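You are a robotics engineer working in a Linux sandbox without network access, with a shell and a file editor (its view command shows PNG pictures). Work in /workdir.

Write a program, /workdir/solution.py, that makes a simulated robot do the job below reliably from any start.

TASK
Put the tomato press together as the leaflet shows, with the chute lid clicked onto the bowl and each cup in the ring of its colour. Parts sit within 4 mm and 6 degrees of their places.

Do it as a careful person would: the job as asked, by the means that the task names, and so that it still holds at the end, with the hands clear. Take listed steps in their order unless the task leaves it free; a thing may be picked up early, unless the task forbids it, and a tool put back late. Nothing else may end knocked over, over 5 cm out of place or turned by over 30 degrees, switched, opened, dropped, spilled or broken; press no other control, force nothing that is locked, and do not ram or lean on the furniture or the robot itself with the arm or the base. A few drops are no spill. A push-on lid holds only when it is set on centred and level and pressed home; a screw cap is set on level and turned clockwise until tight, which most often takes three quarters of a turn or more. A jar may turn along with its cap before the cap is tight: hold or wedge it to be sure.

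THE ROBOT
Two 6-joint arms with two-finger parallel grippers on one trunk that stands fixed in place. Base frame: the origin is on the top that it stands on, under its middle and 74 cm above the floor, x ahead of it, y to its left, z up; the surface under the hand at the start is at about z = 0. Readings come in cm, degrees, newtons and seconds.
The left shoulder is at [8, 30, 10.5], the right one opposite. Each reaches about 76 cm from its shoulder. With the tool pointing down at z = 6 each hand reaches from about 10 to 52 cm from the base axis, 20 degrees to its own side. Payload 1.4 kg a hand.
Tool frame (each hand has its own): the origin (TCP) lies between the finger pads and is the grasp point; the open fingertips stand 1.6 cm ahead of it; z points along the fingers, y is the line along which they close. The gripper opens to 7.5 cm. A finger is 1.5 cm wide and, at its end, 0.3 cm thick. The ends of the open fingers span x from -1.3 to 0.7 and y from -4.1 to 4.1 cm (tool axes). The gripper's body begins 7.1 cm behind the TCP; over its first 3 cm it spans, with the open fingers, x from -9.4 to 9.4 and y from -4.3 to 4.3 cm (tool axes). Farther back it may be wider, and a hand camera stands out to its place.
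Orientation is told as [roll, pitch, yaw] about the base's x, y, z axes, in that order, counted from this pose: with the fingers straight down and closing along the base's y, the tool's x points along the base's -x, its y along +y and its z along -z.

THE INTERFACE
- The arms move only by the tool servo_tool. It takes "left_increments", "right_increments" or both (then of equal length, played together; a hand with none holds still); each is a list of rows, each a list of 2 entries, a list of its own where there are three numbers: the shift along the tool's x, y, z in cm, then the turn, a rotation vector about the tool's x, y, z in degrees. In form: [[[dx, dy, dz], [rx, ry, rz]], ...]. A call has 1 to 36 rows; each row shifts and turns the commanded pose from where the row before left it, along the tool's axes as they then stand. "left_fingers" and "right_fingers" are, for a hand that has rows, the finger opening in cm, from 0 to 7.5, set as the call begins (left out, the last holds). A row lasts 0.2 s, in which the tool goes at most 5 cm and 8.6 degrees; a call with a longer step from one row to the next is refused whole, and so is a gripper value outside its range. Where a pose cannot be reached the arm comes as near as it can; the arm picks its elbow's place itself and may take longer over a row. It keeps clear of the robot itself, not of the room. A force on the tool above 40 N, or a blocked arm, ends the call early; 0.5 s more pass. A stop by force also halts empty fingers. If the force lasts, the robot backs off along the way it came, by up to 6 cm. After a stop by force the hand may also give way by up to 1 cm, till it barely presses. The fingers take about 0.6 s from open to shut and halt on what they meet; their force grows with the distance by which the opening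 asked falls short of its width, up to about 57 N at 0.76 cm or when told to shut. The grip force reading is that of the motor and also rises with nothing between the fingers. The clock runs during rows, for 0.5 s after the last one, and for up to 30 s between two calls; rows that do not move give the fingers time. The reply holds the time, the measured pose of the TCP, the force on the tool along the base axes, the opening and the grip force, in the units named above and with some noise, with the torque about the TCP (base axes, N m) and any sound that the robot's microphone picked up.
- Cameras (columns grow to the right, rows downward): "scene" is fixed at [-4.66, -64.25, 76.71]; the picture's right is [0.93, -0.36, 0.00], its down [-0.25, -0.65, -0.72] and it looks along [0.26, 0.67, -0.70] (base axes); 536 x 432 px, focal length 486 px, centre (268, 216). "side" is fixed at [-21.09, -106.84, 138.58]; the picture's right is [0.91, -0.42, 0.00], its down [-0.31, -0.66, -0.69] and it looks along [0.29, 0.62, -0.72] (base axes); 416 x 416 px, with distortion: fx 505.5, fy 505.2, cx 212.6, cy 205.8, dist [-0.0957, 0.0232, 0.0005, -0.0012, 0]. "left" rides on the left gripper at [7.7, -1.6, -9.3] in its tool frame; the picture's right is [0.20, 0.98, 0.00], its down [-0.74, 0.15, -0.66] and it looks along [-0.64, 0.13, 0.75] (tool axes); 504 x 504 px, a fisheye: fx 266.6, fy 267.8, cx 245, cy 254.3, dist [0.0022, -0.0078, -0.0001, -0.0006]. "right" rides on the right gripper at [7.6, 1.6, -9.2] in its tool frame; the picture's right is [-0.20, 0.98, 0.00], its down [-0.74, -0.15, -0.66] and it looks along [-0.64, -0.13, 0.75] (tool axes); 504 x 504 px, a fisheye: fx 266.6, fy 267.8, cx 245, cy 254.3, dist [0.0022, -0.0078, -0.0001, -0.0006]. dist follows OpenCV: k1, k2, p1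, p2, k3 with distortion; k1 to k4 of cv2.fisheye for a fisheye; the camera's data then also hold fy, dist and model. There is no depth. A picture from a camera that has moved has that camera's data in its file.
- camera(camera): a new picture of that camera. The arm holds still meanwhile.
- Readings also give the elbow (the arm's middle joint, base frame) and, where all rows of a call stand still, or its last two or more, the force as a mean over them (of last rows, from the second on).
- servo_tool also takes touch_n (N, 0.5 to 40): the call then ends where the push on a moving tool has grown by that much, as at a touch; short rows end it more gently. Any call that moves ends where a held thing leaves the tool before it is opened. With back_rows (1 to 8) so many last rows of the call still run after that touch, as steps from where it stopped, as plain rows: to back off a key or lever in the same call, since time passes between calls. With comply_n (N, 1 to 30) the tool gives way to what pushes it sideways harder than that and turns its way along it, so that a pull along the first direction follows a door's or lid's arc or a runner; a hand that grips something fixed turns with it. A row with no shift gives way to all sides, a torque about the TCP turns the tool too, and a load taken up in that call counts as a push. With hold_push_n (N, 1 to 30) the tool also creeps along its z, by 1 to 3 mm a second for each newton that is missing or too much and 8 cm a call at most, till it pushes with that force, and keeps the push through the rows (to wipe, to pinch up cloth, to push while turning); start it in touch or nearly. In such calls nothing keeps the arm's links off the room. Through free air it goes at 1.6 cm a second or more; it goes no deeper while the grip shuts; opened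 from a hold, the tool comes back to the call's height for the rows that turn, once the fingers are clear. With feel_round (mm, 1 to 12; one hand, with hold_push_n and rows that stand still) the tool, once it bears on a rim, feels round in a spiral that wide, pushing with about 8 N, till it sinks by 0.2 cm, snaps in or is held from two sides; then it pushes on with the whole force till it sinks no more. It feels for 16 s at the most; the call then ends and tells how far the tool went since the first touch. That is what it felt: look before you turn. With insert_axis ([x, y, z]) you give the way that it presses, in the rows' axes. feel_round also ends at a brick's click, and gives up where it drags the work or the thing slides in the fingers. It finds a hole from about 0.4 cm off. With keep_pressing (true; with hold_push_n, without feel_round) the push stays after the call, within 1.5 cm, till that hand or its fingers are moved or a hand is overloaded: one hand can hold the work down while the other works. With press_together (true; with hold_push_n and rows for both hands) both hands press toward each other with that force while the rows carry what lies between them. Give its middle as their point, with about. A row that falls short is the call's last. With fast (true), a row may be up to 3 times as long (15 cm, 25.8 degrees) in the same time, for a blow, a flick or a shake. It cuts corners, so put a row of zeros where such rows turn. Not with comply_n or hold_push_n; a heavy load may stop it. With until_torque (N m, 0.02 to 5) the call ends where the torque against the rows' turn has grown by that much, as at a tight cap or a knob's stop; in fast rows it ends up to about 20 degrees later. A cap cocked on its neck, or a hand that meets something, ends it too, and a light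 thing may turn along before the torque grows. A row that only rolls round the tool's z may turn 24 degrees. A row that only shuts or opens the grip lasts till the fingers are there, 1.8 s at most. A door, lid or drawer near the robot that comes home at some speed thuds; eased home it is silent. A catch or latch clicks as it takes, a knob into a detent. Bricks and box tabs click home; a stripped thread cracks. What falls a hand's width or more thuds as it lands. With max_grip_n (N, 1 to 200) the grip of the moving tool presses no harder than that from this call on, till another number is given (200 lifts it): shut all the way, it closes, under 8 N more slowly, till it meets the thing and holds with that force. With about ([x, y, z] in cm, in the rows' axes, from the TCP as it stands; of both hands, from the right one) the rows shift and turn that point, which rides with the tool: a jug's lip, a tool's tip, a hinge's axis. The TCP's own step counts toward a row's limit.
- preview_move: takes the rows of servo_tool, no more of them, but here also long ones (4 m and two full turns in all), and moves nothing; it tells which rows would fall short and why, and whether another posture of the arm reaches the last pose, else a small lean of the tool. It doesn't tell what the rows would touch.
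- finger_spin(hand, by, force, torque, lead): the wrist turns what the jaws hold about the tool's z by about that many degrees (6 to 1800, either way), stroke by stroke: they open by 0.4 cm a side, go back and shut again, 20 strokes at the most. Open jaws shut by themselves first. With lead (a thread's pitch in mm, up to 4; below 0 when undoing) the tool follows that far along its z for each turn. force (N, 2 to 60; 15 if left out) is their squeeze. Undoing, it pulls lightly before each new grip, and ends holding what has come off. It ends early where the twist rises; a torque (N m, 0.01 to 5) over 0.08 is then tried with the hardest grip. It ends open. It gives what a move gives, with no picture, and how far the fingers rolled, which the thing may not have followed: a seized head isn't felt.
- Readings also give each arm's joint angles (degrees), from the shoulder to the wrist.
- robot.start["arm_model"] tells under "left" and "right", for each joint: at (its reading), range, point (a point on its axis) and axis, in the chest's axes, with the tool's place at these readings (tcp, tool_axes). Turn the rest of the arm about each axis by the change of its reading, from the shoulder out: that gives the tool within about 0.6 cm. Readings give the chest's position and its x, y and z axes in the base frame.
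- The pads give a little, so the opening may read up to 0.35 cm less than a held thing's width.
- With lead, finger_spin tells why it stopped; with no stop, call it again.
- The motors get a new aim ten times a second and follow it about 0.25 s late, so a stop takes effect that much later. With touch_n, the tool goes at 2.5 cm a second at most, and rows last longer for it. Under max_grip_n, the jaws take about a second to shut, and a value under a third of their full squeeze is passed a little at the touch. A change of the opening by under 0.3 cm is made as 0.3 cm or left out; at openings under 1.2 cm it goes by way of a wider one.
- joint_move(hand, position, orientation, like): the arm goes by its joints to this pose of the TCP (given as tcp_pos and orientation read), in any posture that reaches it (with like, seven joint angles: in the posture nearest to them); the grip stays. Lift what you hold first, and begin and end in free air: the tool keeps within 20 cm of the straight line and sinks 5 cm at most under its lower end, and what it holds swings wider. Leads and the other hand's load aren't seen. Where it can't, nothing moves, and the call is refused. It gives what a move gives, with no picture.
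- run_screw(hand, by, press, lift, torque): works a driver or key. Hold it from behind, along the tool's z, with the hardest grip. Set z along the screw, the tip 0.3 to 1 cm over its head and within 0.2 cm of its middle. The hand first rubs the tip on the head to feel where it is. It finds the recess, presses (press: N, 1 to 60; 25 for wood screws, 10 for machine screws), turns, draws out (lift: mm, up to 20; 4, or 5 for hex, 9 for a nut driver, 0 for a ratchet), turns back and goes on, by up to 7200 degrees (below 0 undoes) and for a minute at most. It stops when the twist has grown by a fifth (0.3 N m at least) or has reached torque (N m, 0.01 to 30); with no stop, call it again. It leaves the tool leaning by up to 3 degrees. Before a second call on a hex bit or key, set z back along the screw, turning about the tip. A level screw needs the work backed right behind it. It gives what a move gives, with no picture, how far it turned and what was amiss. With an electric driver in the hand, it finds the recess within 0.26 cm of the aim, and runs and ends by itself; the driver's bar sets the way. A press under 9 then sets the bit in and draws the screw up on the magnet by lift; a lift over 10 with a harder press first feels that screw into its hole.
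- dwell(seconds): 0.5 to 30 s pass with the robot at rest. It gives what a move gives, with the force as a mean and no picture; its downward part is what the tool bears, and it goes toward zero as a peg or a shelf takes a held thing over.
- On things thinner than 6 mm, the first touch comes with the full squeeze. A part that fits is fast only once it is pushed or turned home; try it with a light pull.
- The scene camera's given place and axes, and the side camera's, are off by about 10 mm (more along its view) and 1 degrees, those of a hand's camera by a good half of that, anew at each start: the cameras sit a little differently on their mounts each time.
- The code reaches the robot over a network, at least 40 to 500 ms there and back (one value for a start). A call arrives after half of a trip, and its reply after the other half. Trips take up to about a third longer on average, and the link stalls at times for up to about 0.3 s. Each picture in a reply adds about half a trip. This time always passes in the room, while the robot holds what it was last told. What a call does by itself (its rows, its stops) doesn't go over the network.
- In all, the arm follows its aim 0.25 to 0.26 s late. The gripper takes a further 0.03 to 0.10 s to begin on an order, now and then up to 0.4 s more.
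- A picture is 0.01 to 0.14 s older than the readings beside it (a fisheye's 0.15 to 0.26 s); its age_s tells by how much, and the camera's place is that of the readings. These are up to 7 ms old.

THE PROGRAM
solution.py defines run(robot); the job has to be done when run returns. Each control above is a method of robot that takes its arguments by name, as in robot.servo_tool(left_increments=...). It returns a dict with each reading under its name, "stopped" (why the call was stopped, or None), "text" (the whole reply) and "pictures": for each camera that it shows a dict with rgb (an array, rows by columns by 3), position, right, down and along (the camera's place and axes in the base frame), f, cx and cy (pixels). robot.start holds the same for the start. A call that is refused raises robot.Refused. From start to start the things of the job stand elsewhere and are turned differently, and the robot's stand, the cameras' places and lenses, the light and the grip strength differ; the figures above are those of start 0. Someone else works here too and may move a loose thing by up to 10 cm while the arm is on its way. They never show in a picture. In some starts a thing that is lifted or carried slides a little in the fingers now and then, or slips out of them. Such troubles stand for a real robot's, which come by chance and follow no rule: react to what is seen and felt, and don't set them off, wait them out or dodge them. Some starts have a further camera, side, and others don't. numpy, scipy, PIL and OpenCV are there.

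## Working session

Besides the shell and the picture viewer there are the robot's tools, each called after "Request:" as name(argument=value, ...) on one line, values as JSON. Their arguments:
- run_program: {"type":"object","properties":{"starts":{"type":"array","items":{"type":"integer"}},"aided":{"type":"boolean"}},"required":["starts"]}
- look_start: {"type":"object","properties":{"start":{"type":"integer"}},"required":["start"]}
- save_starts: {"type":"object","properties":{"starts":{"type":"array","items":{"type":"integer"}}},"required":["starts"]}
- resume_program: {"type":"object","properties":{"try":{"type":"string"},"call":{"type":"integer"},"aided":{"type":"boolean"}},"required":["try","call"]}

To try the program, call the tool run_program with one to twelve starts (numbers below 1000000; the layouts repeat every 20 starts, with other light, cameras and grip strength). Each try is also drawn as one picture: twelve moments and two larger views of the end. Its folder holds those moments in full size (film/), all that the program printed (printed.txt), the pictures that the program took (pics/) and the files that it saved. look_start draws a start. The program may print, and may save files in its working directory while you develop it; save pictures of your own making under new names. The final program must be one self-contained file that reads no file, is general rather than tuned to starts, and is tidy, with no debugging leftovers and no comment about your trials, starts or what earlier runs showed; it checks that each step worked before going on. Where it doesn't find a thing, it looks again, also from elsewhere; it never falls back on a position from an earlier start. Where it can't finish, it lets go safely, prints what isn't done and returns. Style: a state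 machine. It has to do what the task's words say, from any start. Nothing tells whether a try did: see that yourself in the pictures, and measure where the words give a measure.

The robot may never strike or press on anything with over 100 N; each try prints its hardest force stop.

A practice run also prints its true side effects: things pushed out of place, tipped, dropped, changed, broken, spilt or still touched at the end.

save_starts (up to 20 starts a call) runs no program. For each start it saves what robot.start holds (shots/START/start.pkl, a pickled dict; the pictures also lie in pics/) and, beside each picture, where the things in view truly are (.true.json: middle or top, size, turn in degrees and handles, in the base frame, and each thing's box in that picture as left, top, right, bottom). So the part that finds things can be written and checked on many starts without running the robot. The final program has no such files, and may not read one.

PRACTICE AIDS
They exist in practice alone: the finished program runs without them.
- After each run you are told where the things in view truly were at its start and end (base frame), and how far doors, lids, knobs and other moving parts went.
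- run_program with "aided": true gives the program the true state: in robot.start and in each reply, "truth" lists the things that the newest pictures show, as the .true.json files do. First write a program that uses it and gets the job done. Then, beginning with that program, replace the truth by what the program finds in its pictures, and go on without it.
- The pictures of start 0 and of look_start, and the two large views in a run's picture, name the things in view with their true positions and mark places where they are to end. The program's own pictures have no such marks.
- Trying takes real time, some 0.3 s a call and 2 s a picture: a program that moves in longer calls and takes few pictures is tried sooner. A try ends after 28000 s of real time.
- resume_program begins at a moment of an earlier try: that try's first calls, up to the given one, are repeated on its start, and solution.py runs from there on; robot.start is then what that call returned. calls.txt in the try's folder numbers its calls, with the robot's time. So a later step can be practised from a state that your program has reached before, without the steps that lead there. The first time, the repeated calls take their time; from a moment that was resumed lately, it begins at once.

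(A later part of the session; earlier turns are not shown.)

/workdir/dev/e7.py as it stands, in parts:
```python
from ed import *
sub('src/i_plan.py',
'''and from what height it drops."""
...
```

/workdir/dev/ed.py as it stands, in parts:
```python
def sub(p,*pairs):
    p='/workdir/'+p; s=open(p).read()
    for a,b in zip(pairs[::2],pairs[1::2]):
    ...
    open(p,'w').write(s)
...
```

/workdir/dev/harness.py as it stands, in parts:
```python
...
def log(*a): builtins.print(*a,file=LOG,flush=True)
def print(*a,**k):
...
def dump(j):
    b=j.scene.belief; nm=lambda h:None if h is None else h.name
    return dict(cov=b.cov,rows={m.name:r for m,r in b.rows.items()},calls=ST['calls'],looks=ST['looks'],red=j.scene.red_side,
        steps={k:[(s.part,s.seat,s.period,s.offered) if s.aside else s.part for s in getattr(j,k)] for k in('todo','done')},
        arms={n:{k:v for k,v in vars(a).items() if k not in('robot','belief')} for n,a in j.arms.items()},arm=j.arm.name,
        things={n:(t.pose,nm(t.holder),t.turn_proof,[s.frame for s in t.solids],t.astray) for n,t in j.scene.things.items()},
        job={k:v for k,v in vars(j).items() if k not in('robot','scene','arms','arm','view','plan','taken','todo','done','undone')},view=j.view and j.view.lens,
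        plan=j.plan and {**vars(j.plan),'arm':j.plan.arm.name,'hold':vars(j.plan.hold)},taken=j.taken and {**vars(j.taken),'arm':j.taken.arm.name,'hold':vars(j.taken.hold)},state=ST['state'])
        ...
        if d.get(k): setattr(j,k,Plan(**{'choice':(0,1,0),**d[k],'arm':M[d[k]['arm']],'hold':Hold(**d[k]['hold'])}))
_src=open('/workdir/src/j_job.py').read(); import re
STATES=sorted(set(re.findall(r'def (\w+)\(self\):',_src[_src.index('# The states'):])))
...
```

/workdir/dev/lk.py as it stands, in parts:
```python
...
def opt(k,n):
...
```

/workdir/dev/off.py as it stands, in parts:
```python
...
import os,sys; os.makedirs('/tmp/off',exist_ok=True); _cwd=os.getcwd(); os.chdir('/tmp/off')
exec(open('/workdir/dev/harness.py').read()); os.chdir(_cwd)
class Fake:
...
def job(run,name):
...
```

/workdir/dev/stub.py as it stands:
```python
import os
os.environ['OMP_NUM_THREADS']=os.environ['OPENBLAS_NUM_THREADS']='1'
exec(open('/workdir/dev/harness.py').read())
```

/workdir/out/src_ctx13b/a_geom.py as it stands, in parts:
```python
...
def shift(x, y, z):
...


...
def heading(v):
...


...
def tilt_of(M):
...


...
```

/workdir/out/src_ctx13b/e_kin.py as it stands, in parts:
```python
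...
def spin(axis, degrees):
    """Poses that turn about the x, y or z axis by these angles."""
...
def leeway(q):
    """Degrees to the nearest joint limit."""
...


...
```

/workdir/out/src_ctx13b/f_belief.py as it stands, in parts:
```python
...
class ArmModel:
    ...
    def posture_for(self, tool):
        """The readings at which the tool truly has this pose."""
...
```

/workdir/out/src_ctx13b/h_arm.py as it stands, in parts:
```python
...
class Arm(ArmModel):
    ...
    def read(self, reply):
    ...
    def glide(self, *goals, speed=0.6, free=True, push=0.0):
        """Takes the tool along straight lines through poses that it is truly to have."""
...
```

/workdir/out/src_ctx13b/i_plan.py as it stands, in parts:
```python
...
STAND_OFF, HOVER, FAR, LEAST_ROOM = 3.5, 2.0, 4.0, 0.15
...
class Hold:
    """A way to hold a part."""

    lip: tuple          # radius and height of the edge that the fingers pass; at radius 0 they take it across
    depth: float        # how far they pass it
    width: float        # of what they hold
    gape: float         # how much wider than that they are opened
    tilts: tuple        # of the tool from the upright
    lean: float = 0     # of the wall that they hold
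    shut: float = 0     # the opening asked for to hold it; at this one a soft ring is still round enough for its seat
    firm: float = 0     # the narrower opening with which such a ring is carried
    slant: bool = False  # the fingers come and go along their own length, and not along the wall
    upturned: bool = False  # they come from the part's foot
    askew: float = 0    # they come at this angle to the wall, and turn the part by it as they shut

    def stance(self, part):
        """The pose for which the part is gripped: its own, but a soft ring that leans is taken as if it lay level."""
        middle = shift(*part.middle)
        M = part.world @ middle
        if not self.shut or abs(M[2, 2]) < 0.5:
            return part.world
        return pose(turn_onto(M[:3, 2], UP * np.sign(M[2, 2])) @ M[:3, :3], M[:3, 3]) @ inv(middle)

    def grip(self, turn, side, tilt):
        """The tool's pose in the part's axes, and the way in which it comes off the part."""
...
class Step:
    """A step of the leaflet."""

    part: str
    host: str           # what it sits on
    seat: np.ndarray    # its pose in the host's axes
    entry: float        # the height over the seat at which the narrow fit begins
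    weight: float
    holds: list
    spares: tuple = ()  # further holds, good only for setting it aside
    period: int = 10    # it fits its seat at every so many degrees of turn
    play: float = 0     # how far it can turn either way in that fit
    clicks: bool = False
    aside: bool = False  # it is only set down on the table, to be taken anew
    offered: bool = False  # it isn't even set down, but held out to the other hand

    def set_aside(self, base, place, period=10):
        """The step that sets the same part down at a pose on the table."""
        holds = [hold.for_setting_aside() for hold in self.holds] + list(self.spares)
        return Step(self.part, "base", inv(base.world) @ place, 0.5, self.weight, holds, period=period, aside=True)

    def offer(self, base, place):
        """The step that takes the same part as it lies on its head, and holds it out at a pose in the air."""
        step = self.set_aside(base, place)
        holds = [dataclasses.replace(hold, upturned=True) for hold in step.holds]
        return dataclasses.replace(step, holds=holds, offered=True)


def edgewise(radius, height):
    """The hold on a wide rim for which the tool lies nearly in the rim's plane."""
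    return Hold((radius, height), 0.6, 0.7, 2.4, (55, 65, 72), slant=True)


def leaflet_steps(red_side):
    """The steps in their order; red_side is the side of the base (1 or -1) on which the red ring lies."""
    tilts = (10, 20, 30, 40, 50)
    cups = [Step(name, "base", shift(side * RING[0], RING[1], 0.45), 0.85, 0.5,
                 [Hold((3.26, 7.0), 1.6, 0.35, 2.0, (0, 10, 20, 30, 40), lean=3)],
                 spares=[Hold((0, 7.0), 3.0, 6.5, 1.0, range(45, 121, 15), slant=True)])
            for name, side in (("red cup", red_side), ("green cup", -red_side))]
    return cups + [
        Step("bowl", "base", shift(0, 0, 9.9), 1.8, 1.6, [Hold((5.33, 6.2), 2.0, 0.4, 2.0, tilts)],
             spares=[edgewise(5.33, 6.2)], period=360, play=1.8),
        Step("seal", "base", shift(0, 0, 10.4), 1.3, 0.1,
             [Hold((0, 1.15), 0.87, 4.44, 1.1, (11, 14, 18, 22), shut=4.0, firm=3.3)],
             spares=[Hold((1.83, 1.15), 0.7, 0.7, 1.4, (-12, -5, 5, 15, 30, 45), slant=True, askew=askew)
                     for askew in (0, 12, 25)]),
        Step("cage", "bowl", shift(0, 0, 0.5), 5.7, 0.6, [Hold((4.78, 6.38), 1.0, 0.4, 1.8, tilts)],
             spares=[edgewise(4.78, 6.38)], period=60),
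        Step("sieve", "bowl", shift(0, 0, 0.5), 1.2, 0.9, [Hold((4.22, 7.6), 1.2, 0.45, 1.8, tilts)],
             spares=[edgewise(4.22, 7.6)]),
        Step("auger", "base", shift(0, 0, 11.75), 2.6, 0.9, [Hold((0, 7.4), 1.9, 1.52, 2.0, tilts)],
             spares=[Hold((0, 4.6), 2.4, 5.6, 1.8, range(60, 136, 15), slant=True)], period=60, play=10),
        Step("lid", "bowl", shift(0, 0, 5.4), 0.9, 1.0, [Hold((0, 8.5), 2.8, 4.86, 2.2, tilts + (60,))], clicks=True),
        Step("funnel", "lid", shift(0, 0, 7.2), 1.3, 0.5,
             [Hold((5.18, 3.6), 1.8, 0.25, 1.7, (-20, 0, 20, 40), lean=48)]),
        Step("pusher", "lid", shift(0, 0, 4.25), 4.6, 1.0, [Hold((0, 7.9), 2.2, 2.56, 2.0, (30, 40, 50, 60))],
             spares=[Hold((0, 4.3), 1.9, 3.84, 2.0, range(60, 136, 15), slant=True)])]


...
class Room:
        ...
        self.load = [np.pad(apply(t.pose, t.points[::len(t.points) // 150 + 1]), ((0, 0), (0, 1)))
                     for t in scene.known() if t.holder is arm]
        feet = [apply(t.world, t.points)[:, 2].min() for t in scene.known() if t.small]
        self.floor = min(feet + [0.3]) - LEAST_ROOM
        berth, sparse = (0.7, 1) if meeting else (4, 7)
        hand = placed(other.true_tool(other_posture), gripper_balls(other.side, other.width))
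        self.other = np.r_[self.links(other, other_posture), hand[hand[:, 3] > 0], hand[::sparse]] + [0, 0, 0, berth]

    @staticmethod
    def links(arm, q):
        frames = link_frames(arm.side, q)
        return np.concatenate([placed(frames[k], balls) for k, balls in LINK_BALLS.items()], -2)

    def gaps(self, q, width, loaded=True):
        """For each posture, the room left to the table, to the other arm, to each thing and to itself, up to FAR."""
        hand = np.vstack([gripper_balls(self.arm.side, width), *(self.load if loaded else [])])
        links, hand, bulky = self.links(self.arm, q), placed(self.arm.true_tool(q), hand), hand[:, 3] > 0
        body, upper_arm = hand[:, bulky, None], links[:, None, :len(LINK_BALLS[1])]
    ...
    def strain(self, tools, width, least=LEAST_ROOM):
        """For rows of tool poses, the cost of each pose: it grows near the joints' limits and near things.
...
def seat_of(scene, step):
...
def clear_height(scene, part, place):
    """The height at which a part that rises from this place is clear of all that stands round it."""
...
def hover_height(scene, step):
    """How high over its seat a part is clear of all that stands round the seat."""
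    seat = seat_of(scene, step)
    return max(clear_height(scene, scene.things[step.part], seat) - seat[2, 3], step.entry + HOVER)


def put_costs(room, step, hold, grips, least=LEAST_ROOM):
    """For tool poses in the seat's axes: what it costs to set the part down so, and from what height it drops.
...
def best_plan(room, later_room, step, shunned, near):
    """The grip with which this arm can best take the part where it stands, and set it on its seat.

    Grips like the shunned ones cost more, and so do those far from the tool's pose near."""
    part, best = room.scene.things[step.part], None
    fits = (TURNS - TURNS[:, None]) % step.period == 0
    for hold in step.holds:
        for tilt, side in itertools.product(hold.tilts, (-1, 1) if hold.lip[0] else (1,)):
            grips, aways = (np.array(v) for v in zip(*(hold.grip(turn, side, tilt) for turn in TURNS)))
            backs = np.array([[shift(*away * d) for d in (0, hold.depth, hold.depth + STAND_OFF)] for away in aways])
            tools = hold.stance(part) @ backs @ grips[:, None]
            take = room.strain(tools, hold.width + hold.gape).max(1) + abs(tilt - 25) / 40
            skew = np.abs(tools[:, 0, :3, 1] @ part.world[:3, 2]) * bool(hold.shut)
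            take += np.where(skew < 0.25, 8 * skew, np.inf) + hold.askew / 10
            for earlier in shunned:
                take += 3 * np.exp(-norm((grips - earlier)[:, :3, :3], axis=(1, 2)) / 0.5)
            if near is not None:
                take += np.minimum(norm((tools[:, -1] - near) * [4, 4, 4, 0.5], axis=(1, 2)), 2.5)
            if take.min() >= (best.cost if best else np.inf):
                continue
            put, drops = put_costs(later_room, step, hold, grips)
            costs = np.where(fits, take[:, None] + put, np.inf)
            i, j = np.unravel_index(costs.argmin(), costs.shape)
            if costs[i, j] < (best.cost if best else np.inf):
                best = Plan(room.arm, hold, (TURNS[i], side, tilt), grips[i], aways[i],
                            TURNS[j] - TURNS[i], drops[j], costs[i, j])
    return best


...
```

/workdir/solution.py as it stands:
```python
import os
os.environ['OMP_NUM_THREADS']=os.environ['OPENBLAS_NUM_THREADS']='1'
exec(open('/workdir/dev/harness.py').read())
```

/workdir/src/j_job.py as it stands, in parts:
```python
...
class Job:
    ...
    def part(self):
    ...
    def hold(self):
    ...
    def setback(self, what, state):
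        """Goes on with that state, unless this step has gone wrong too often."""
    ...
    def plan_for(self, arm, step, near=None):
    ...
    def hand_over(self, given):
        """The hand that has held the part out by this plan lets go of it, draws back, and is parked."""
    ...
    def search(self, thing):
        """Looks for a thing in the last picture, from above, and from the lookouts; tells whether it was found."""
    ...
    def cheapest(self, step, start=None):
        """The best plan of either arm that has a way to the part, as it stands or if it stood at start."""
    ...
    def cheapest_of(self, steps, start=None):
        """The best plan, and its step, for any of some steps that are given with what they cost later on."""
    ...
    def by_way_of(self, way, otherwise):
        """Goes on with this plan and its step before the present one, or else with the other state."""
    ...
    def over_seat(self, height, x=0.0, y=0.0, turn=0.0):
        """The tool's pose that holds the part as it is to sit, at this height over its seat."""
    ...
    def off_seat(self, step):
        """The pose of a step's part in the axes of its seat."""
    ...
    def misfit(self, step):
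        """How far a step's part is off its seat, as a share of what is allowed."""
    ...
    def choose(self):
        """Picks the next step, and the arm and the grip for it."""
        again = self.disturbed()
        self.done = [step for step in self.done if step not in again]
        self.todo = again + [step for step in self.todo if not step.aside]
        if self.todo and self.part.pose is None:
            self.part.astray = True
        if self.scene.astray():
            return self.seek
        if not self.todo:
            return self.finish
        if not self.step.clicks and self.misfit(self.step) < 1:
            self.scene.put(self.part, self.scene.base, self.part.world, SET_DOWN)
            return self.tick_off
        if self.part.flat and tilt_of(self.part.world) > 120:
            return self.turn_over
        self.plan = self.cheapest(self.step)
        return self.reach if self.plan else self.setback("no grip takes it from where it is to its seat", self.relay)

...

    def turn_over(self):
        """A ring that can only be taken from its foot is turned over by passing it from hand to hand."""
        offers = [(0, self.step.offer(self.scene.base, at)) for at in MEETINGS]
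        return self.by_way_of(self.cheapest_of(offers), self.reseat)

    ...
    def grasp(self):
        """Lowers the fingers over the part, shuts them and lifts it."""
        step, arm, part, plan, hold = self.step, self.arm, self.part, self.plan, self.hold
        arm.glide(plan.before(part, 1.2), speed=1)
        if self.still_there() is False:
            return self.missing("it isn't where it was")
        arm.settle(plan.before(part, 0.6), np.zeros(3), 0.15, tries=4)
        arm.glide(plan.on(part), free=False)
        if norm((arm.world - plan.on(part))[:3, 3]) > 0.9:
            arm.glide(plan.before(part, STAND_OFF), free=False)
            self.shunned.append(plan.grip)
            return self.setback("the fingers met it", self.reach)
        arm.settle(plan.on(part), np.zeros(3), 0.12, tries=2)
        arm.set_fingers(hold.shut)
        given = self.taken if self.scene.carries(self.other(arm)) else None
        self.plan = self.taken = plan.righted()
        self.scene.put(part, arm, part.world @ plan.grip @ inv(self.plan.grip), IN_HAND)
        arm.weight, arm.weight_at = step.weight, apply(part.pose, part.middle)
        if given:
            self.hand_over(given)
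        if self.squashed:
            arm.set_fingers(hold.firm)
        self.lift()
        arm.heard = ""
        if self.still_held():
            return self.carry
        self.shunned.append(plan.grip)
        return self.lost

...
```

```bash
cd /workdir; for r in 044_start85 044_start83 042_start80; do echo == $r; awk '/^grasp #[0-9]+ cage/{p=1} /^choose #[0-9]+ sieve/{p=0} p' runs/$r/log.txt | cut -c1-170; grep '!!' runs/$r/log.txt; done
```

```text
== 044_start85
grasp #107 cage 866s
    move#108 l n4 err 0.02 -0.17 -0.07 dq 0.3 F [0.3, -0.4, 3.0] w 2.21
  look32#109 l True cage 0.76/459 d0.14 a0.2; sieve 0.79/80 d0.03 a0.1; pusher 0.64/46 d0.02 a0.1
    move#110 l n2 err 0.10 -0.01 -0.06 dq 0.3 F [0.2, -1.7, 2.6] w 2.21
    move#111 l n4 err -0.01 -0.05 -0.02 dq 0.1 F [-0.4, -0.4, 2.5] w 2.21 push 0.0
    fingers 0.00 -> 0.25 55.6
    move#113 l n5 err 0.10 0.00 0.19 dq 0.7 F [0.1, 0.0, -4.6] w 0.25
  look33#114 l True cage 0.73/491 d0.28 a0.1; sieve 0.78/83 d0.13 a0.2; pusher 0.62/45 d0.01 a0.1
     inhand 0.20 0.15 0.07 -0.06 0.09 -3.23 | off seat -20.68 5.45 -7.56 tilt 0.1 yaw -124.2
carry #114 cage 890s
    move#115 l n26 err 0.38 -0.08 0.15 dq 0.7 F [-3.9, 1.8, -4.7] w 0.25
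  look34#116 l True cage 0.68/491 d0.02 a0.1; base 0.85/101 d0.22 a0.2; bowl 0.73/188 d0.05 a0.1; seal 0.81/34 d0.05 a0.2
     inhand 0.19 0.14 0.06 -0.10 0.11 -3.21 | off seat 0.04 0.52 8.09 tilt 1.2 yaw -179.7
  plan left tilt 20 drop 1.1 cost 7.6
enter #116 cage 912s
    move#117 l n4 err 0.06 0.10 -0.05 dq 0.2 F [5.5, -0.7, 4.2] w 0.25
  look35#118 l True cage 0.68/491 d0.01 a0.0; red cup 0.62/28 d0.10 a0.1; base 0.81/131 d0.07 a0.2; bowl 0.69/166 d0.03 a0.1; seal 0.67/28 d0.01 a0.1
     inhand 0.19 0.15 0.07 -0.09 0.09 -3.21 | off seat -0.07 0.00 6.42 tilt 0.2 yaw -179.7
    move#119 l n2 err -0.00 0.03 -0.07 dq 0.3 F [5.4, -0.6, 3.5] w 0.25
lower #119 cage 934s
    move#120 l n6 err -0.05 0.06 0.06 dq 0.3 F [5.0, -1.9, 3.7] w 0.25 push 0
    move#121 l n10 err 0.07 -0.05 0.05 dq 0.3 F [4.7, -0.9, 2.8] w 0.25 push 0
release #121 cage 944s
    fingers 1.20 -> 1.26 0.1
    move#123 l n6 err 0.03 0.01 -0.04 dq 0.2 F [-4.8, 1.2, -5.1] w 1.26 push 0.0
check #123 cage 950s
  look36#124 l True cage 0.77/399 d0.08 a0.2; red cup 0.62/27 d0.09 a0.1; base 0.77/138 d0.11 a0.2; bowl 0.75/178 d0.02 a0.0; seal 0.78/59 d0.04 a0.0
     off seat -0.00 0.02 0.03 tilt 0.1 yaw 174.8
tick_off #124 cage 956s
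!! seal: no grip takes it from where it is to its seat
!! The press is put together.
== 044_start83
grasp #127 cage 892s
    move#128 l n4 err -0.01 0.01 0.01 dq 0.2 F [-0.1, 0.2, 2.6] w 2.19
  look32#129 l True cage 0.76/461 d0.10 a0.1; base 0.95/36 d0.11 a0.1; sieve 0.74/56 d0.08 a0.1; pusher 0.74/58 d0.06 a0.1
    move#130 l n3 err -0.09 0.09 -0.02 dq 0.2 F [-0.2, 1.1, 3.5] w 2.19
    move#131 l n4 err 0.01 0.02 0.11 dq 0.2 F [0.2, 2.0, 2.7] w 2.19 push 0.0
    fingers 0.00 -> 0.23 58.0
    move#133 l n5 err 0.04 -0.01 0.27 dq 0.4 F [0.1, 0.2, -3.3] w 0.23
  look33#134 l True cage 0.67/484 d0.14 a0.3; base 0.95/36 d0.11 a0.1; sieve 0.73/54 d0.01 a0.1; pusher 0.73/55 d0.06 a0.0
     inhand 0.12 -0.17 -0.15 -0.52 -0.13 -1.41 | off seat -21.20 0.95 -7.47 tilt 0.7 yaw -59.0
carry #134 cage 913s
    move#135 l n25 err 0.26 -0.11 0.08 dq 0.6 F [-2.9, 1.9, -3.6] w 0.23
  look34#136 l True cage 0.62/483 d0.06 a0.4; green cup 0.77/33 d0.07 a0.1; base 0.71/87 d0.09 a0.2; bowl 0.70/207 d0.07 a0.1; seal 0.68/42 d0.05 a0.4
     inhand 0.10 -0.18 -0.17 -0.67 -0.01 -1.37 | off seat 0.25 0.08 8.12 tilt 0.1 yaw -60.6
  plan left tilt 30 drop 1.1 cost 8.2
enter #136 cage 935s
    move#137 l n4 err 0.11 0.02 0.05 dq 0.3 F [4.5, -1.1, 3.5] w 0.23
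  look35#138 l True cage 0.62/483 d0.05 a0.2; green cup 0.74/42 d0.09 a0.1; base 0.70/91 d0.09 a0.1; bowl 0.70/176 d0.07 a0.2; seal 0.81/25 d0.02 a0.1
     inhand 0.09 -0.19 -0.18 -0.75 0.04 -1.33 | off seat 0.08 -0.02 6.51 tilt 0.1 yaw -60.1
    move#139 l n2 err -0.04 -0.08 -0.04 dq 0.2 F [4.7, -1.8, 3.9] w 0.23
    move#140 l n2 err -0.03 -0.06 -0.01 dq 0.2 F [2.8, -0.1, 1.7] w 0.23
lower #140 cage 951s
    move#141 l n6 err 0.04 -0.00 0.09 dq 0.2 F [1.7, -2.9, 3.4] w 0.23 push 0
    move#142 l n10 err 0.05 -0.10 0.10 dq 0.2 F [3.9, -1.5, 3.0] w 0.23 push 0
release #142 cage 961s
    fingers 1.20 -> 1.23 0.0
    move#144 l n6 err 0.07 0.05 0.13 dq 0.3 F [-3.3, 0.4, -5.5] w 1.23 push 0.0
check #144 cage 966s
  look36#145 l True cage 0.79/333 d0.15 a0.3; green cup 0.77/43 d0.20 a0.2; base 0.69/106 d0.13 a0.1; bowl 0.74/173 d0.05 a0.1; seal 0.73/28 d0.04 a0.1
     off seat -0.02 0.02 0.02 tilt 0.1 yaw -62.6
tick_off #145 cage 970s
!! seal: no grip takes it from where it is to its seat
!! The press is put together.
== 042_start80
grasp #106 cage 879s
    move#107 l n4 err -0.06 -0.02 -0.20 dq 0.3 F [0.8, 1.9, 2.7] w 2.21
  look31#108 l True cage 0.78/455 d0.14 a0.1; base 0.94/29 d0.08 a0.1
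    move#109 l n2 err -0.03 0.10 0.04 dq 0.2 F [1.4, 1.1, 2.7] w 2.21
    move#110 l n4 err -0.03 0.03 -0.07 dq 0.2 F [-0.5, 0.8, 2.3] w 2.21 push 0.0
    fingers 0.00 -> 0.39 56.6
    move#112 l n5 err 0.10 0.02 0.15 dq 0.5 F [-0.7, 0.9, -3.9] w 0.39
  look32#113 l True cage 0.71/472 d0.21 a0.6; base 0.95/29 d0.06 a0.1
     inhand 0.20 -0.03 0.09 0.48 0.19 -2.35 | off seat -21.35 3.04 -7.59 tilt 1.1 yaw -78.3
carry #113 cage 911s
    move#114 l n26 err 0.11 -0.16 -0.07 dq 0.4 F [-4.2, 4.1, -6.2] w 0.39
  look33#115 l True cage 0.69/472 d0.04 a0.3; base 0.77/90 d0.17 a0.1; bowl 0.74/209 d0.05 a0.1; seal 0.79/40 d0.07 a0.4
     inhand 0.20 -0.05 0.08 0.33 0.23 -2.38 | off seat -0.03 0.01 7.93 tilt 0.2 yaw -119.9
  plan left tilt 30 drop 1.1 cost 8.1
enter #115 cage 941s
    move#116 l n3 err 0.05 0.04 -0.00 dq 0.2 F [5.6, -2.8, 4.0] w 0.39
  look34#117 l True cage 0.69/472 d0.03 a0.2; red cup 0.65/27 d0.15 a0.2; base 0.80/98 d0.06 a0.2; bowl 0.76/181 d0.05 a0.2; seal 0.91/22 d0.04 a0.2
     inhand 0.20 -0.05 0.07 0.26 0.23 -2.41 | off seat -0.03 -0.03 6.50 tilt 0.1 yaw -120.0
    move#118 l n2 err 0.08 -0.11 0.01 dq 0.1 F [6.1, -2.2, 2.9] w 0.39
    move#119 l n2 err -0.06 0.12 0.02 dq 0.3 F [5.2, -2.9, 4.5] w 0.39
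    move#120 l n2 err 0.01 -0.12 -0.14 dq 0.2 F [-3.2, 2.7, -4.5] w 0.39
    move#121 l n2 err 0.09 -0.01 0.04 dq 0.1 F [-0.3, -0.7, -3.9] w 0.39
lower #121 cage 965s
    move#122 l n6 err 0.02 -0.11 -0.01 dq 0.2 F [5.4, -1.5, 3.7] w 0.39 push 0
    move#123 l n10 err 0.09 0.01 0.01 dq 0.1 F [4.3, -3.5, 2.7] w 0.39 push 0
release #123 cage 973s
    fingers 1.20 -> 1.18 0.0
    move#125 l n6 err 0.06 -0.07 -0.07 dq 0.5 F [-4.4, 1.7, -4.9] w 1.18 push 0.0
check #125 cage 978s
  look35#126 l True cage 0.79/355 d0.06 a0.2; red cup 0.62/28 d0.08 a0.1; base 0.75/121 d0.13 a0.2; bowl 0.80/179 d0.04 a0.2; seal 0.63/21 d0.02 a0.1
     off seat 0.03 0.06 0.07 tilt 0.2 yaw -118.5
tick_off #126 cage 984s
!! seal: it isn't in the fingers
!! The press is put together.
```

```bash
cd /workdir/dev; cp -r ../src ../out/src_ctx14a; cat > ed1.py <<'E'
from ed import *
sub('src/i_plan.py',
'''    shut: float = 0     # the opening asked for to hold it; at this one a soft ring is still round enough for its seat
    firm: float = 0     # the narrower opening with which such a ring is carried
''','''    shut: float = 0     # for a soft ring, the opening that is asked for first
    firm: float = 0     # and the narrower one with which it is carried if it gives
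''',
'''turn the part by it as they shut
''','''turn the part by it as they shut
    cost: float = 0     # of a hold that is only second best
''',
'''slant=True, askew=askew)
                     for askew in (0, 12, 25)]),''','''slant=True, askew=askew,
                          cost=askew / 10) for askew in (0, 12, 25)]),''',
'''        Step("cage", "bowl", shift(0, 0, 0.5), 5.7, 0.6, [Hold((4.78, 6.38), 1.0, 0.4, 1.8, tilts)],
''','''        Step("cage", "bowl", shift(0, 0, 0.5), 5.7, 0.6,
             [Hold((4.78, 6.38), 1.0, 0.4, 1.8, tilts), Hold((4.78, 6.38), 0.45, 0.4, 1.0, (0, 10, 20), cost=15)],
''',
'''    @staticmethod
    def links(arm, q):''','''    def without(self, thing):
        room = copy.copy(self)
        room.solids = [entry for entry in self.solids if entry[0] is not thing.bulk]
        return room

    @staticmethod
    def links(arm, q):''',
'''    Grips like the shunned ones cost more, and so do those far from the tool's pose near."""''',
'''    The fingers may meet nothing else as they shut. Grips like the shunned ones cost more, and so do those far from
    the tool's pose near."""''',
'''8 * skew, np.inf) + hold.askew / 10''','''8 * skew, np.inf) + hold.cost''',
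'''            put, drops = put_costs(later_room, step, hold, grips)
            costs = np.where(fits''','''            take[np.isinf(room.without(part).strain(tools[:, :1], hold.width + 0.5, least=0)[:, 0])] = np.inf
            put, drops = put_costs(later_room, step, hold, grips)
            costs = np.where(fits''')
E
python ed1.py; cd ..; grep -n "bulk" src/*.py; cat > dev/t61.py <<'E'
exec(open('/workdir/dev/off.py').read())
j=job('050_start128','122_choose')
for arm in j.arms.values():
    t=time.time(); p=j.plan_for(arm,j.step)
    builtins.print(arm.name,p and (p.hold,p.choice,p.turn,p.drop,p.cost),time.time()-t)
E
export OMP_NUM_THREADS=1 OPENBLAS_NUM_THREADS=1; python dev/t61.py
```

```text
src/f_belief.py:122:    bulk is what the arms keep clear of. It is astray while the pictures show that it isn't at its pose."""
src/f_belief.py:127:        self.bulk = [s for s in solids if s.drawn or name not in TRAYS] + [CAGE_WALL] * (name == "cage")
src/i_plan.py:136:        self.solids = [(MAST, np.eye(4), 0)] + [(t.bulk, t.world, LEAST_ROOM * t.flat) for t in scene.known()
src/i_plan.py:148:        room.solids = [entry for entry in self.solids if entry[0] is not thing.bulk]
src/i_plan.py:159:        links, hand, bulky = self.links(self.arm, q), placed(self.arm.true_tool(q), hand), hand[:, 3] > 0
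src/i_plan.py:160:        body, upper_arm = hand[:, bulky, None], links[:, None, :len(LINK_BALLS[1])]
src/i_plan.py:334:    rooms = [distance_to(t.bulk, t.world, points, 3).reshape(len(places), -1).min(1) + 1.5 * (t.name in TRAYS)
left None 1.6762890815734863
right None 0.4045295715332031
```

```bash
cd /workdir; cat > dev/t61.py <<'E'
exec(open('/workdir/dev/off.py').read())
j=job('050_start128','122_choose')
arm=j.arms['left']; room=j.room(arm); part=j.part
for depth in (0.35,0.45,0.5):
  for gape in (1.0,1.4):
    for tilt in (0,10,20,30):
        hold=Hold((4.78,6.38),depth,0.4,gape,(tilt,))
        for side in (-1,1):
            grips, aways = (np.array(v) for v in zip(*(hold.grip(turn, side, tilt) for turn in TURNS)))
            backs = np.array([[shift(*away * d) for d in (0, hold.depth, hold.depth + STAND_OFF)] for away in aways])
            tools = hold.stance(part) @ backs @ grips[:, None]
            take = room.strain(tools, hold.width + hold.gape).max(1)
            sh=room.without(part).strain(tools[:, :1], hold.width + 0.5, least=0)[:, 0]
            put,drops=put_costs(j.room(arm,True),j.step,hold,grips)
            q=arm.posture_for(tools[:,0]); ok=leeway(q)>1
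            g=room.gaps(q[ok],hold.width+gape,False).min(1).max() if ok.any() else 0
            builtins.print(depth,gape,tilt,side,'take %.1f shut %.1f put %.1f drop %.1f gap %.2f'%(take.min(),sh.min(),put.min(),drops[put.argmin()],g))
E
export OMP_NUM_THREADS=1 OPENBLAS_NUM_THREADS=1; python dev/t61.py
```

```text
0.35 1.0 0 -1 take inf shut inf put inf drop 0.0 gap 0.00
0.35 1.0 0 1 take inf shut inf put inf drop 0.0 gap 0.00
0.35 1.0 10 -1 take inf shut 5.4 put inf drop 0.0 gap 0.29
0.35 1.0 10 1 take inf shut 5.5 put inf drop 0.0 gap 0.25
0.35 1.0 20 -1 take 7.0 shut 4.4 put inf drop 0.0 gap 0.19
0.35 1.0 20 1 take inf shut 4.5 put inf drop 0.0 gap 0.16
0.35 1.0 30 -1 take inf shut 4.8 put 6.6 drop 1.1 gap 0.11
0.35 1.0 30 1 take inf shut 5.0 put 6.5 drop 1.1 gap 0.09
0.35 1.4 0 -1 take inf shut inf put inf drop 0.0 gap 0.00
0.35 1.4 0 1 take inf shut inf put inf drop 0.0 gap 0.00
0.35 1.4 10 -1 take inf shut 5.4 put inf drop 0.0 gap 0.40
0.35 1.4 10 1 take inf shut 5.5 put inf drop 0.0 gap 0.37
0.35 1.4 20 -1 take 5.6 shut 4.4 put inf drop 0.0 gap 0.34
0.35 1.4 20 1 take 5.9 shut 4.5 put inf drop 0.0 gap 0.32
0.35 1.4 30 -1 take 5.8 shut 4.8 put 6.6 drop 1.1 gap 0.30
0.35 1.4 30 1 take 6.1 shut 5.0 put 6.5 drop 1.1 gap 0.28
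0.45 1.0 0 -1 take inf shut inf put inf drop 0.0 gap 0.00
0.45 1.0 0 1 take inf shut inf put inf drop 0.0 gap 0.00
0.45 1.0 10 -1 take inf shut 5.8 put inf drop 0.0 gap 0.20
0.45 1.0 10 1 take inf shut 5.9 put inf drop 0.0 gap 0.16
0.45 1.0 20 -1 take inf shut 5.0 put inf drop 0.0 gap 0.12
0.45 1.0 20 1 take inf shut 5.2 put inf drop 0.0 gap 0.09
0.45 1.0 30 -1 take inf shut inf put 7.0 drop 1.1 gap 0.10
0.45 1.0 30 1 take inf shut inf put 6.9 drop 1.1 gap 0.07
0.45 1.4 0 -1 take inf shut inf put inf drop 0.0 gap 0.00
0.45 1.4 0 1 take inf shut inf put inf drop 0.0 gap 0.00
0.45 1.4 10 -1 take inf shut 5.8 put inf drop 0.0 gap 0.35
0.45 1.4 10 1 take inf shut 5.9 put inf drop 0.0 gap 0.31
0.45 1.4 20 -1 take 5.8 shut 5.0 put inf drop 0.0 gap 0.31
0.45 1.4 20 1 take 6.1 shut 5.2 put inf drop 0.0 gap 0.29
0.45 1.4 30 -1 take 5.9 shut inf put 7.0 drop 1.1 gap 0.30
0.45 1.4 30 1 take 6.2 shut inf put 6.9 drop 1.1 gap 0.27
0.5 1.0 0 -1 take inf shut inf put inf drop 0.0 gap 0.00
0.5 1.0 0 1 take inf shut inf put inf drop 0.0 gap 0.00
0.5 1.0 10 -1 take inf shut 6.1 put inf drop 0.0 gap 0.16
0.5 1.0 10 1 take inf shut 6.2 put inf drop 0.0 gap 0.12
0.5 1.0 20 -1 take inf shut 5.3 put inf drop 0.0 gap 0.10
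0.5 1.0 20 1 take inf shut inf put inf drop 0.0 gap 0.08
0.5 1.0 30 -1 take inf shut inf put 7.2 drop 1.1 gap 0.10
0.5 1.0 30 1 take inf shut inf put 7.1 drop 1.1 gap 0.07
0.5 1.4 0 -1 take inf shut inf put inf drop 0.0 gap 0.00
0.5 1.4 0 1 take inf shut inf put inf drop 0.0 gap 0.00
0.5 1.4 10 -1 take inf shut 6.1 put inf drop 0.0 gap 0.33
0.5 1.4 10 1 take inf shut 6.2 put inf drop 0.0 gap 0.29
0.5 1.4 20 -1 take 5.9 shut 5.3 put inf drop 0.0 gap 0.30
0.5 1.4 20 1 take 6.1 shut inf put inf drop 0.0 gap 0.28
0.5 1.4 30 -1 take 5.9 shut inf put 7.2 drop 1.1 gap 0.29
0.5 1.4 30 1 take 6.2 shut inf put 7.1 drop 1.1 gap 0.27
```

```bash
cd /workdir/dev; cat > ed1.py <<'E'
from ed import *
sub('src/i_plan.py',
'''    cost: float = 0     # of a hold that is only second best
''','',
'''slant=True, askew=askew,
                          cost=askew / 10) for askew in (0, 12, 25)]),''','''slant=True, askew=askew)
                     for askew in (0, 12, 25)]),''',
'''8 * skew, np.inf) + hold.cost''','''8 * skew, np.inf) + hold.askew / 10''',
'''        Step("cage", "bowl", shift(0, 0, 0.5), 5.7, 0.6,
             [Hold((4.78, 6.38), 1.0, 0.4, 1.8, tilts), Hold((4.78, 6.38), 0.45, 0.4, 1.0, (0, 10, 20), cost=15)],
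             spares=[edgewise(4.78, 6.38)], period=60),
''','''        Step("cage", "bowl", shift(0, 0, 0.5), 5.7, 0.6, [Hold((4.78, 6.38), 1.0, 0.4, 1.8, tilts)],
             spares=[edgewise(4.78, 6.38)], period=60,
             brinks=[Hold((4.78, 6.38), 0.6 - tilt / 100, 0.4, 1.5, (tilt,)) for tilt in range(0, 31, 5)]),
''',
'''    period: int = 10 ''','''    brinks: tuple = ()  # holds on the little that stands out of its seat, good only for turning it there
    period: int = 10 ''',
'''held out to the other hand

''','''held out to the other hand
    in_place: bool = False  # it isn't lifted, but only turned

''',
'''        return dataclasses.replace(step, holds=holds, offered=True)
''','''        return dataclasses.replace(step, holds=holds, offered=True)

    def turn_back(self, turn):
        """The step that turns the same part on its seat, from this turn to the nearest right one."""
        seat = self.seat @ spin(2, round(turn / self.period) * self.period)
        return Step(self.part, self.host, seat, 0, 0, self.brinks, period=360, aside=True, in_place=True)
''',
'''    seat = seat_of(scene, step)
    return max(clear_height(scene, scene.things[step.part], seat) - seat[2, 3], step.entry + HOVER)''',
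'''    seat = seat_of(scene, step)
    clear = 0 if step.in_place else clear_height(scene, scene.things[step.part], seat) - seat[2, 3]
    return max(clear, step.entry + HOVER)''')
sub('src/j_job.py',
'''        if self.part.flat and tilt_of(self.part.world) > 120:
''','''        if self.step.brinks and self.misfit(dataclasses.replace(self.step, period=10)) < 1:
            return self.turn_back
        if self.part.flat and tilt_of(self.part.world) > 120:
''',
'''    def turn_over(self):
''','''    def turn_back(self):
        """A part that sits on its seat, but is turned too far, is put right where it is."""
        step = self.step.turn_back(heading(self.off_seat(self.step)[:, 0]))
        return self.setback("it is turned on its seat", self.by_way_of(self.cheapest_of([(0, step)]), self.relay))

    def turn_over(self):
''',
'''        if given:
            self.hand_over(given)
''','''        if step.in_place:
            arm.glide(self.over_seat(0), speed=0.3, free=False)
            return self.release
        if given:
            self.hand_over(given)
''')
sub('dev/harness.py',"(s.part,s.seat,s.period,s.offered) if s.aside","(s.part,s.seat,s.period,s.offered) if s.aside and not s.in_place else s.part if not s.aside else (s.part,s.seat,s.period,s.offered) if s.aside")
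E
python ed1.py; cd ..; cat > dev/t61.py <<'E'
exec(open('/workdir/dev/off.py').read())
for run in ['050_start128','050_start122','050_start124','050_start126','050_start127','050_start129','050_start130','050_start131','050_start132','050_start133','050_start134','050_start140','047_start121','047_start123','047_start125','047_start139','047_start95','047_start96','047_start98','044_start85']:
    L=open(f'/workdir/runs/{run}/log.txt').read(); n=int(re.search(r'check #(\d+) cage \d',L).group(1))
    j=job(run,f'{n:03d}_check'); step=j.step.turn_back(heading(j.off_seat(j.step)[:,0]))
    t=time.time(); p=j.cheapest(step)
    builtins.print(run,p and (p.arm.name,p.hold.depth,p.choice,p.turn,p.drop,round(p.cost,1)),round(time.time()-t,1))
E
export OMP_NUM_THREADS=1 OPENBLAS_NUM_THREADS=1; python dev/t61.py
```

```text
050_start128 ('left', 0.35, (np.int64(190), 1, 25), np.int64(0), np.float64(1.1), np.float64(11.9)) 2.8
050_start122 ('left', 0.35, (np.int64(230), 1, 25), np.int64(0), np.float64(1.1), np.float64(12.2)) 2.9
050_start124 ('left', 0.35, (np.int64(180), 1, 25), np.int64(0), np.float64(1.1), np.float64(12.0)) 3.1
050_start126 ('left', 0.35, (np.int64(310), 1, 25), np.int64(0), np.float64(1.1), np.float64(11.9)) 2.1
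050_start127 ('left', 0.35, (np.int64(180), 1, 25), np.int64(0), np.float64(1.1), np.float64(11.9)) 3.5
050_start129 ('left', 0.35, (np.int64(180), 1, 25), np.int64(0), np.float64(1.1), np.float64(11.9)) 2.7
050_start130 ('right', 0.35, (np.int64(270), -1, 25), np.int64(0), np.float64(1.1), np.float64(11.8)) 1.9
050_start131 ('left', 0.35, (np.int64(180), 1, 25), np.int64(0), np.float64(1.1), np.float64(11.9)) 2.3
050_start132 ('left', 0.35, (np.int64(180), 1, 25), np.int64(0), np.float64(1.1), np.float64(12.0)) 2.1
050_start133 ('left', 0.35, (np.int64(120), 1, 25), np.int64(0), np.float64(1.1), np.float64(12.0)) 2.0
050_start134 ('right', 0.35, (np.int64(210), -1, 25), np.int64(0), np.float64(1.1), np.float64(11.9)) 2.2
050_start140 ('left', 0.35, (np.int64(180), 1, 25), np.int64(0), np.float64(1.1), np.float64(12.0)) 1.9
047_start121 ('left', 0.35, (np.int64(0), 1, 25), np.int64(0), np.float64(1.1), np.float64(12.0)) 2.0
047_start123 ('left', 0.35, (np.int64(190), 1, 25), np.int64(0), np.float64(1.1), np.float64(11.9)) 2.3
047_start125 ('left', 0.35, (np.int64(250), 1, 25), np.int64(0), np.float64(1.1), np.float64(11.9)) 2.4
047_start139 ('left', 0.35, (np.int64(300), 1, 25), np.int64(0), np.float64(1.1), np.float64(12.0)) 1.7
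047_start95 ('left', 0.35, (np.int64(190), 1, 25), np.int64(0), np.float64(1.1), np.float64(11.8)) 1.9
047_start96 ('right', 0.35, (np.int64(200), -1, 25), np.int64(0), np.float64(1.1), np.float64(11.9)) 1.5
047_start98 ('left', 0.35, (np.int64(130), 1, 25), np.int64(0), np.float64(1.1), np.float64(11.9)) 1.7
044_start85 ('left', 0.35, (np.int64(250), 1, 25), np.int64(0), np.float64(1.1), np.float64(11.8)) 2.9
```

```bash
cd /workdir; echo '{"resume":"/workdir/runs/050_start128/state122_choose.pkl","until":"sieve"}' > dev/cfg.json; cp dev/stub.py solution.py
```

```text
(no output)
```

Request:
resume_program(try="050_start128", call=122)

```text
start 128: the program ran to its end; ended at 396 s after 22 calls; force stops 0; side effects: none; picture: runs/052_start128/film.png
truly, at the start (base frame, cm): tomato press base middle [33.2, 18.8, 7.5], turned -86.0 degrees; green skin cup middle [25.9, -7.4, 3.9], turned 85.0 degrees; red sauce cup middle [30.6, -19.0, 3.9], turned 130.0 degrees; press bowl middle [35.8, 56.2, 3.5], turned -92.0 degrees; shaft seal middle [19.0, 40.7, 1.0], turned -38.0 degrees; wiper cage middle [36.2, 40.6, 3.6], turned -92.0 degrees; sieve basket middle [19.4, 60.5, 4.2], turned -51.0 degrees; press auger middle [10.6, -11.3, 3.7], turned -142.0 degrees; feed funnel middle [46.0, -21.7, 2.2], turned 152.0 degrees; tomato pusher middle [20.6, 47.8, 4.4], turned -92.0 degrees; chute lid middle [39.2, -4.6, 4.7], turned 149.0 degrees; press leaflet middle [59.8, 26.9, 13.3], turned -87.0 degrees; white drying tray middle [35.6, -10.6, 0.6], turned -86.0 degrees; green drying tray middle [29.4, 49.2, 0.6], turned -92.0 degrees
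truly, at the end (base frame, cm): tomato press base middle [33.2, 18.8, 7.5], turned -86.0 degrees; green skin cup middle [26.5, 24.0, 4.0], turned 95.0 degrees; red sauce cup middle [27.1, 12.6, 4.0], turned 145.0 degrees; press bowl middle [35.8, 18.9, 13.1], turned -85.0 degrees; shaft seal middle [36.2, 18.9, 11.1], turned -25.0 degrees; wiper cage middle [36.3, 18.8, 13.7], turned -148.0 degrees; sieve basket middle [19.4, 60.5, 4.2], turned -51.0 degrees; press auger middle [10.6, -11.3, 3.7], turned -142.0 degrees; feed funnel middle [46.0, -21.7, 2.2], turned 152.0 degrees; tomato pusher middle [20.6, 47.8, 4.4], turned -92.0 degrees; chute lid middle [39.2, -4.6, 4.7], turned 149.0 degrees; press leaflet middle [59.8, 26.9, 13.3], turned -87.0 degrees; white drying tray middle [35.6, -10.6, 0.6], turned -86.0 degrees; green drying tray middle [29.4, 49.2, 0.6], turned -92.0 degrees
cage: it is turned on its seat
cage: it is turned on its seat
```

```bash
cd /workdir; cut -c1-200 runs/052_start128/log.txt; python dev/lk.py 052_start128 32 33 35 36 -s 600 -c 2
```

```text
choose #122 cage 1s
  plan left tilt 30 drop 1.1 cost 8.1
turn_back #122 cage 1s
!! cage: it is turned on its seat
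reach #122 cage aside 3s
    move#123 l n11 err -0.03 0.17 0.08 dq 0.4 F [4.4, -0.4, 3.3] w 1.95
  look31#124 l True cage 0.76/367 d0.10 a0.4; green cup 0.67/39 d0.04 a0.2; base 0.79/117 d0.03 a0.0; bowl 0.70/177 d0.06 a0.2; seal 0.67/38 d0.04 a0.1
     off seat 0.08 0.06 0.06 tilt 0.2 yaw -6.9
  plan left tilt 25 drop 1.1 cost 12.6
grasp #124 cage aside 14s
    move#125 l n4 err -0.03 -0.05 0.04 dq 0.3 F [4.3, -0.7, 3.3] w 1.95
  look32#126 l True cage 0.75/372 d0.08 a0.2; green cup 0.73/45 d0.07 a0.1; base 0.76/115 d0.02 a0.0; bowl 0.73/181 d0.02 a0.2; seal 0.71/20 d0.03 a0.1
     off seat 0.09 0.06 0.05 tilt 0.2 yaw -7.1
    move#127 l n3 err -0.03 0.03 0.18 dq 0.6 F [3.9, -0.7, 4.2] w 1.95
    move#128 l n3 err 0.02 -0.06 -0.07 dq 0.5 F [3.7, -1.1, 3.5] w 1.95 push 0.0
    fingers 0.00 -> 0.4 54.9
    move#130 l n9 err 0.31 0.01 0.03 dq 3.0 F [3.3, 0.8, -0.9] w 0.42 push 0.0
release #130 cage aside 32s
    fingers 1.90 -> 1.93 0.0
    move#132 l n4 err -0.06 0.03 -0.15 dq 0.5 F [-3.5, 2.0, -4.2] w 1.93 push 0.0
check #132 cage aside 34s
  look33#133 l True cage 0.73/354 d0.35 a0.2; green cup 0.75/53 d0.11 a0.1; base 0.77/113 d0.11 a0.1; bowl 0.68/183 d0.16 a0.1; seal 0.73/23 d0.05 a0.1
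tick_off #133 cage aside 37s
choose #133 cage 37s
  plan left tilt 25 drop 1.1 cost 12.6
turn_back #133 cage 37s
!! cage: it is turned on its seat
reach #133 cage aside 39s
    move#134 l n16 err 0.12 0.06 -0.21 dq 0.4 F [-3.5, 2.5, -5.6] w 1.93
  look34#135 l True cage 0.73/350 d0.12 a0.2; green cup 0.65/17 d0.06 a0.0; red cup 0.72/66 d0.17 a0.1; base 0.78/136 d0.07 a0.2; bowl 0.72/195 d0.09 a0.3; seal 0.65/26 d0.04 a0.1
  plan left tilt 25 drop 1.1 cost 11.6
grasp #135 cage aside 49s
    move#136 l n4 err 0.04 0.04 -0.00 dq 0.2 F [5.1, -2.0, 3.7] w 1.93
  look35#137 l True cage 0.73/331 d0.07 a0.1; green cup 0.75/22 d0.09 a0.0; red cup 0.70/81 d0.13 a0.1; base 0.73/131 d0.05 a0.2; bowl 0.72/199 d0.04 a0.2
    move#138 l n3 err 0.02 -0.01 0.09 dq 0.3 F [4.6, -1.3, 3.0] w 1.93
    move#139 l n3 err -0.01 0.08 -0.00 dq 0.4 F [4.6, -2.2, 3.9] w 1.93 push 0.0
    fingers 0.00 -> 0.25 55.2
    move#141 l n10 err -0.09 -0.03 0.02 dq 0.3 F [-3.4, 3.9, 0.5] w 0.25 push 0.0
release #141 cage aside 67s
    fingers 1.90 -> 1.95 0.0
    move#143 l n4 err -0.15 0.03 -0.14 dq 0.6 F [-4.2, 3.3, -5.1] w 1.95 push 0.0
check #143 cage aside 71s
  look36#144 l True cage 0.72/326 d0.04 a0.5; green cup 0.71/27 d0.03 a0.0; red cup 0.71/65 d0.18 a0.0; base 0.79/122 d0.07 a0.1; bowl 0.74/192 d0.04 a0.1; seal 0.43/14 d0.01 a0.1 MISS
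tick_off #144 cage aside 73s
choose #144 cage 73s
  plan left tilt 25 drop 1.1 cost 11.6
tick_off #144 cage 73s
choose #144 sieve 73s
end 73s {'servo_tool': 44, 'nservo_tool': 16, 'rows': 90, 'camera': 9, 'ncamera': 6} cpu 21
```

View /workdir/out/a.png

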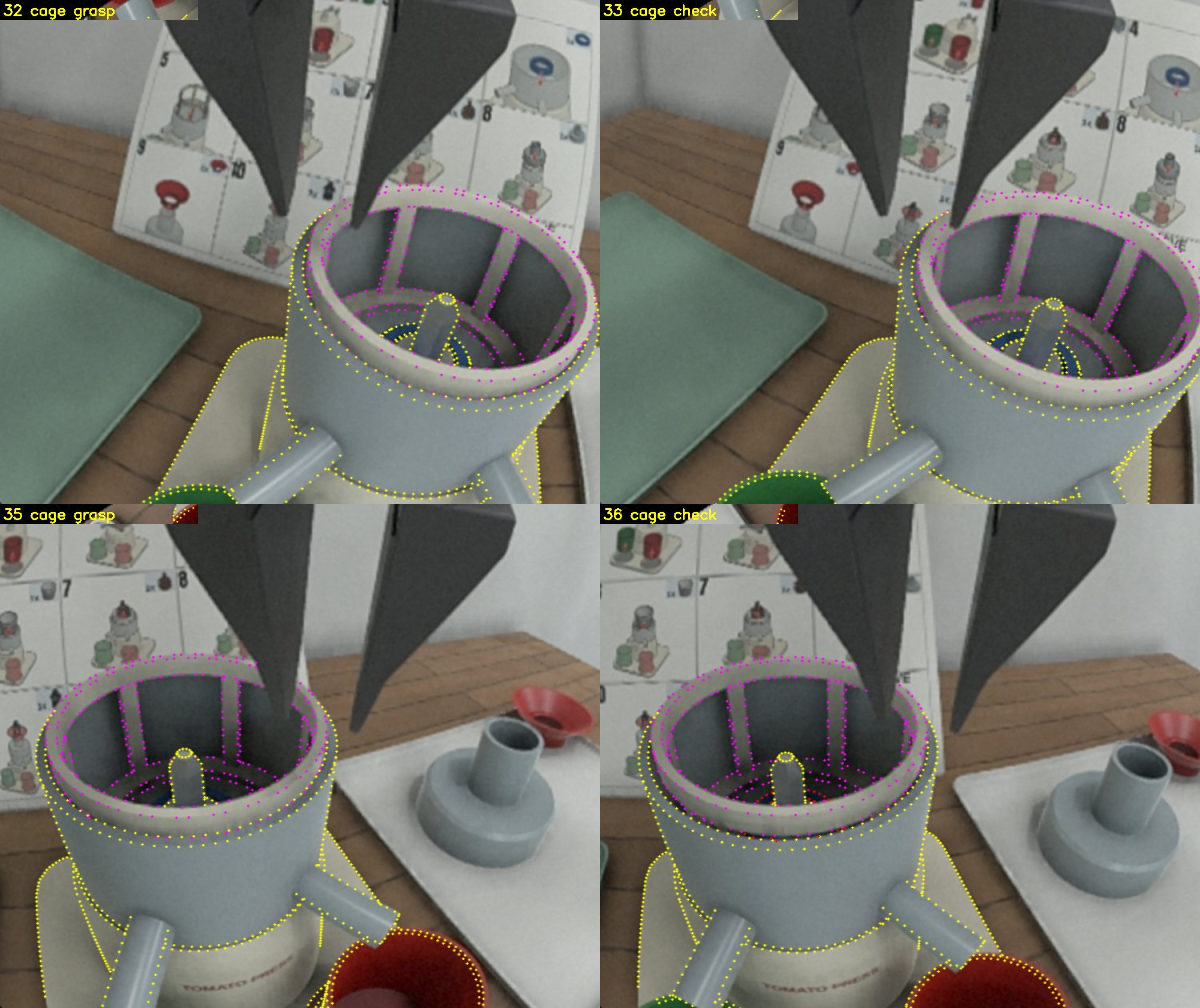

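```bash
cd /workdir/dev; cat > ed1.py <<'E'
from ed import *
sub('src/i_plan.py','0.6 - tilt / 100','0.55 - tilt / 100')
E
python ed1.py; cd ..; echo '{}' > dev/cfg.json; cp dev/stub.py solution.py; export OMP_NUM_THREADS=1 OPENBLAS_NUM_THREADS=1; python dev/t61.py | head -4
```

```text
050_start128 ('left', 0.30000000000000004, (np.int64(190), 1, 25), np.int64(0), np.float64(1.1), np.float64(11.6)) 2.9
050_start122 ('left', 0.25000000000000006, (np.int64(230), 1, 30), np.int64(0), np.float64(1.1), np.float64(11.9)) 2.6
050_start124 ('left', 0.30000000000000004, (np.int64(180), 1, 25), np.int64(0), np.float64(1.1), np.float64(11.7)) 3.2
050_start126 ('left', 0.30000000000000004, (np.int64(320), 1, 25), np.int64(0), np.float64(1.1), np.float64(11.6)) 2.8
```

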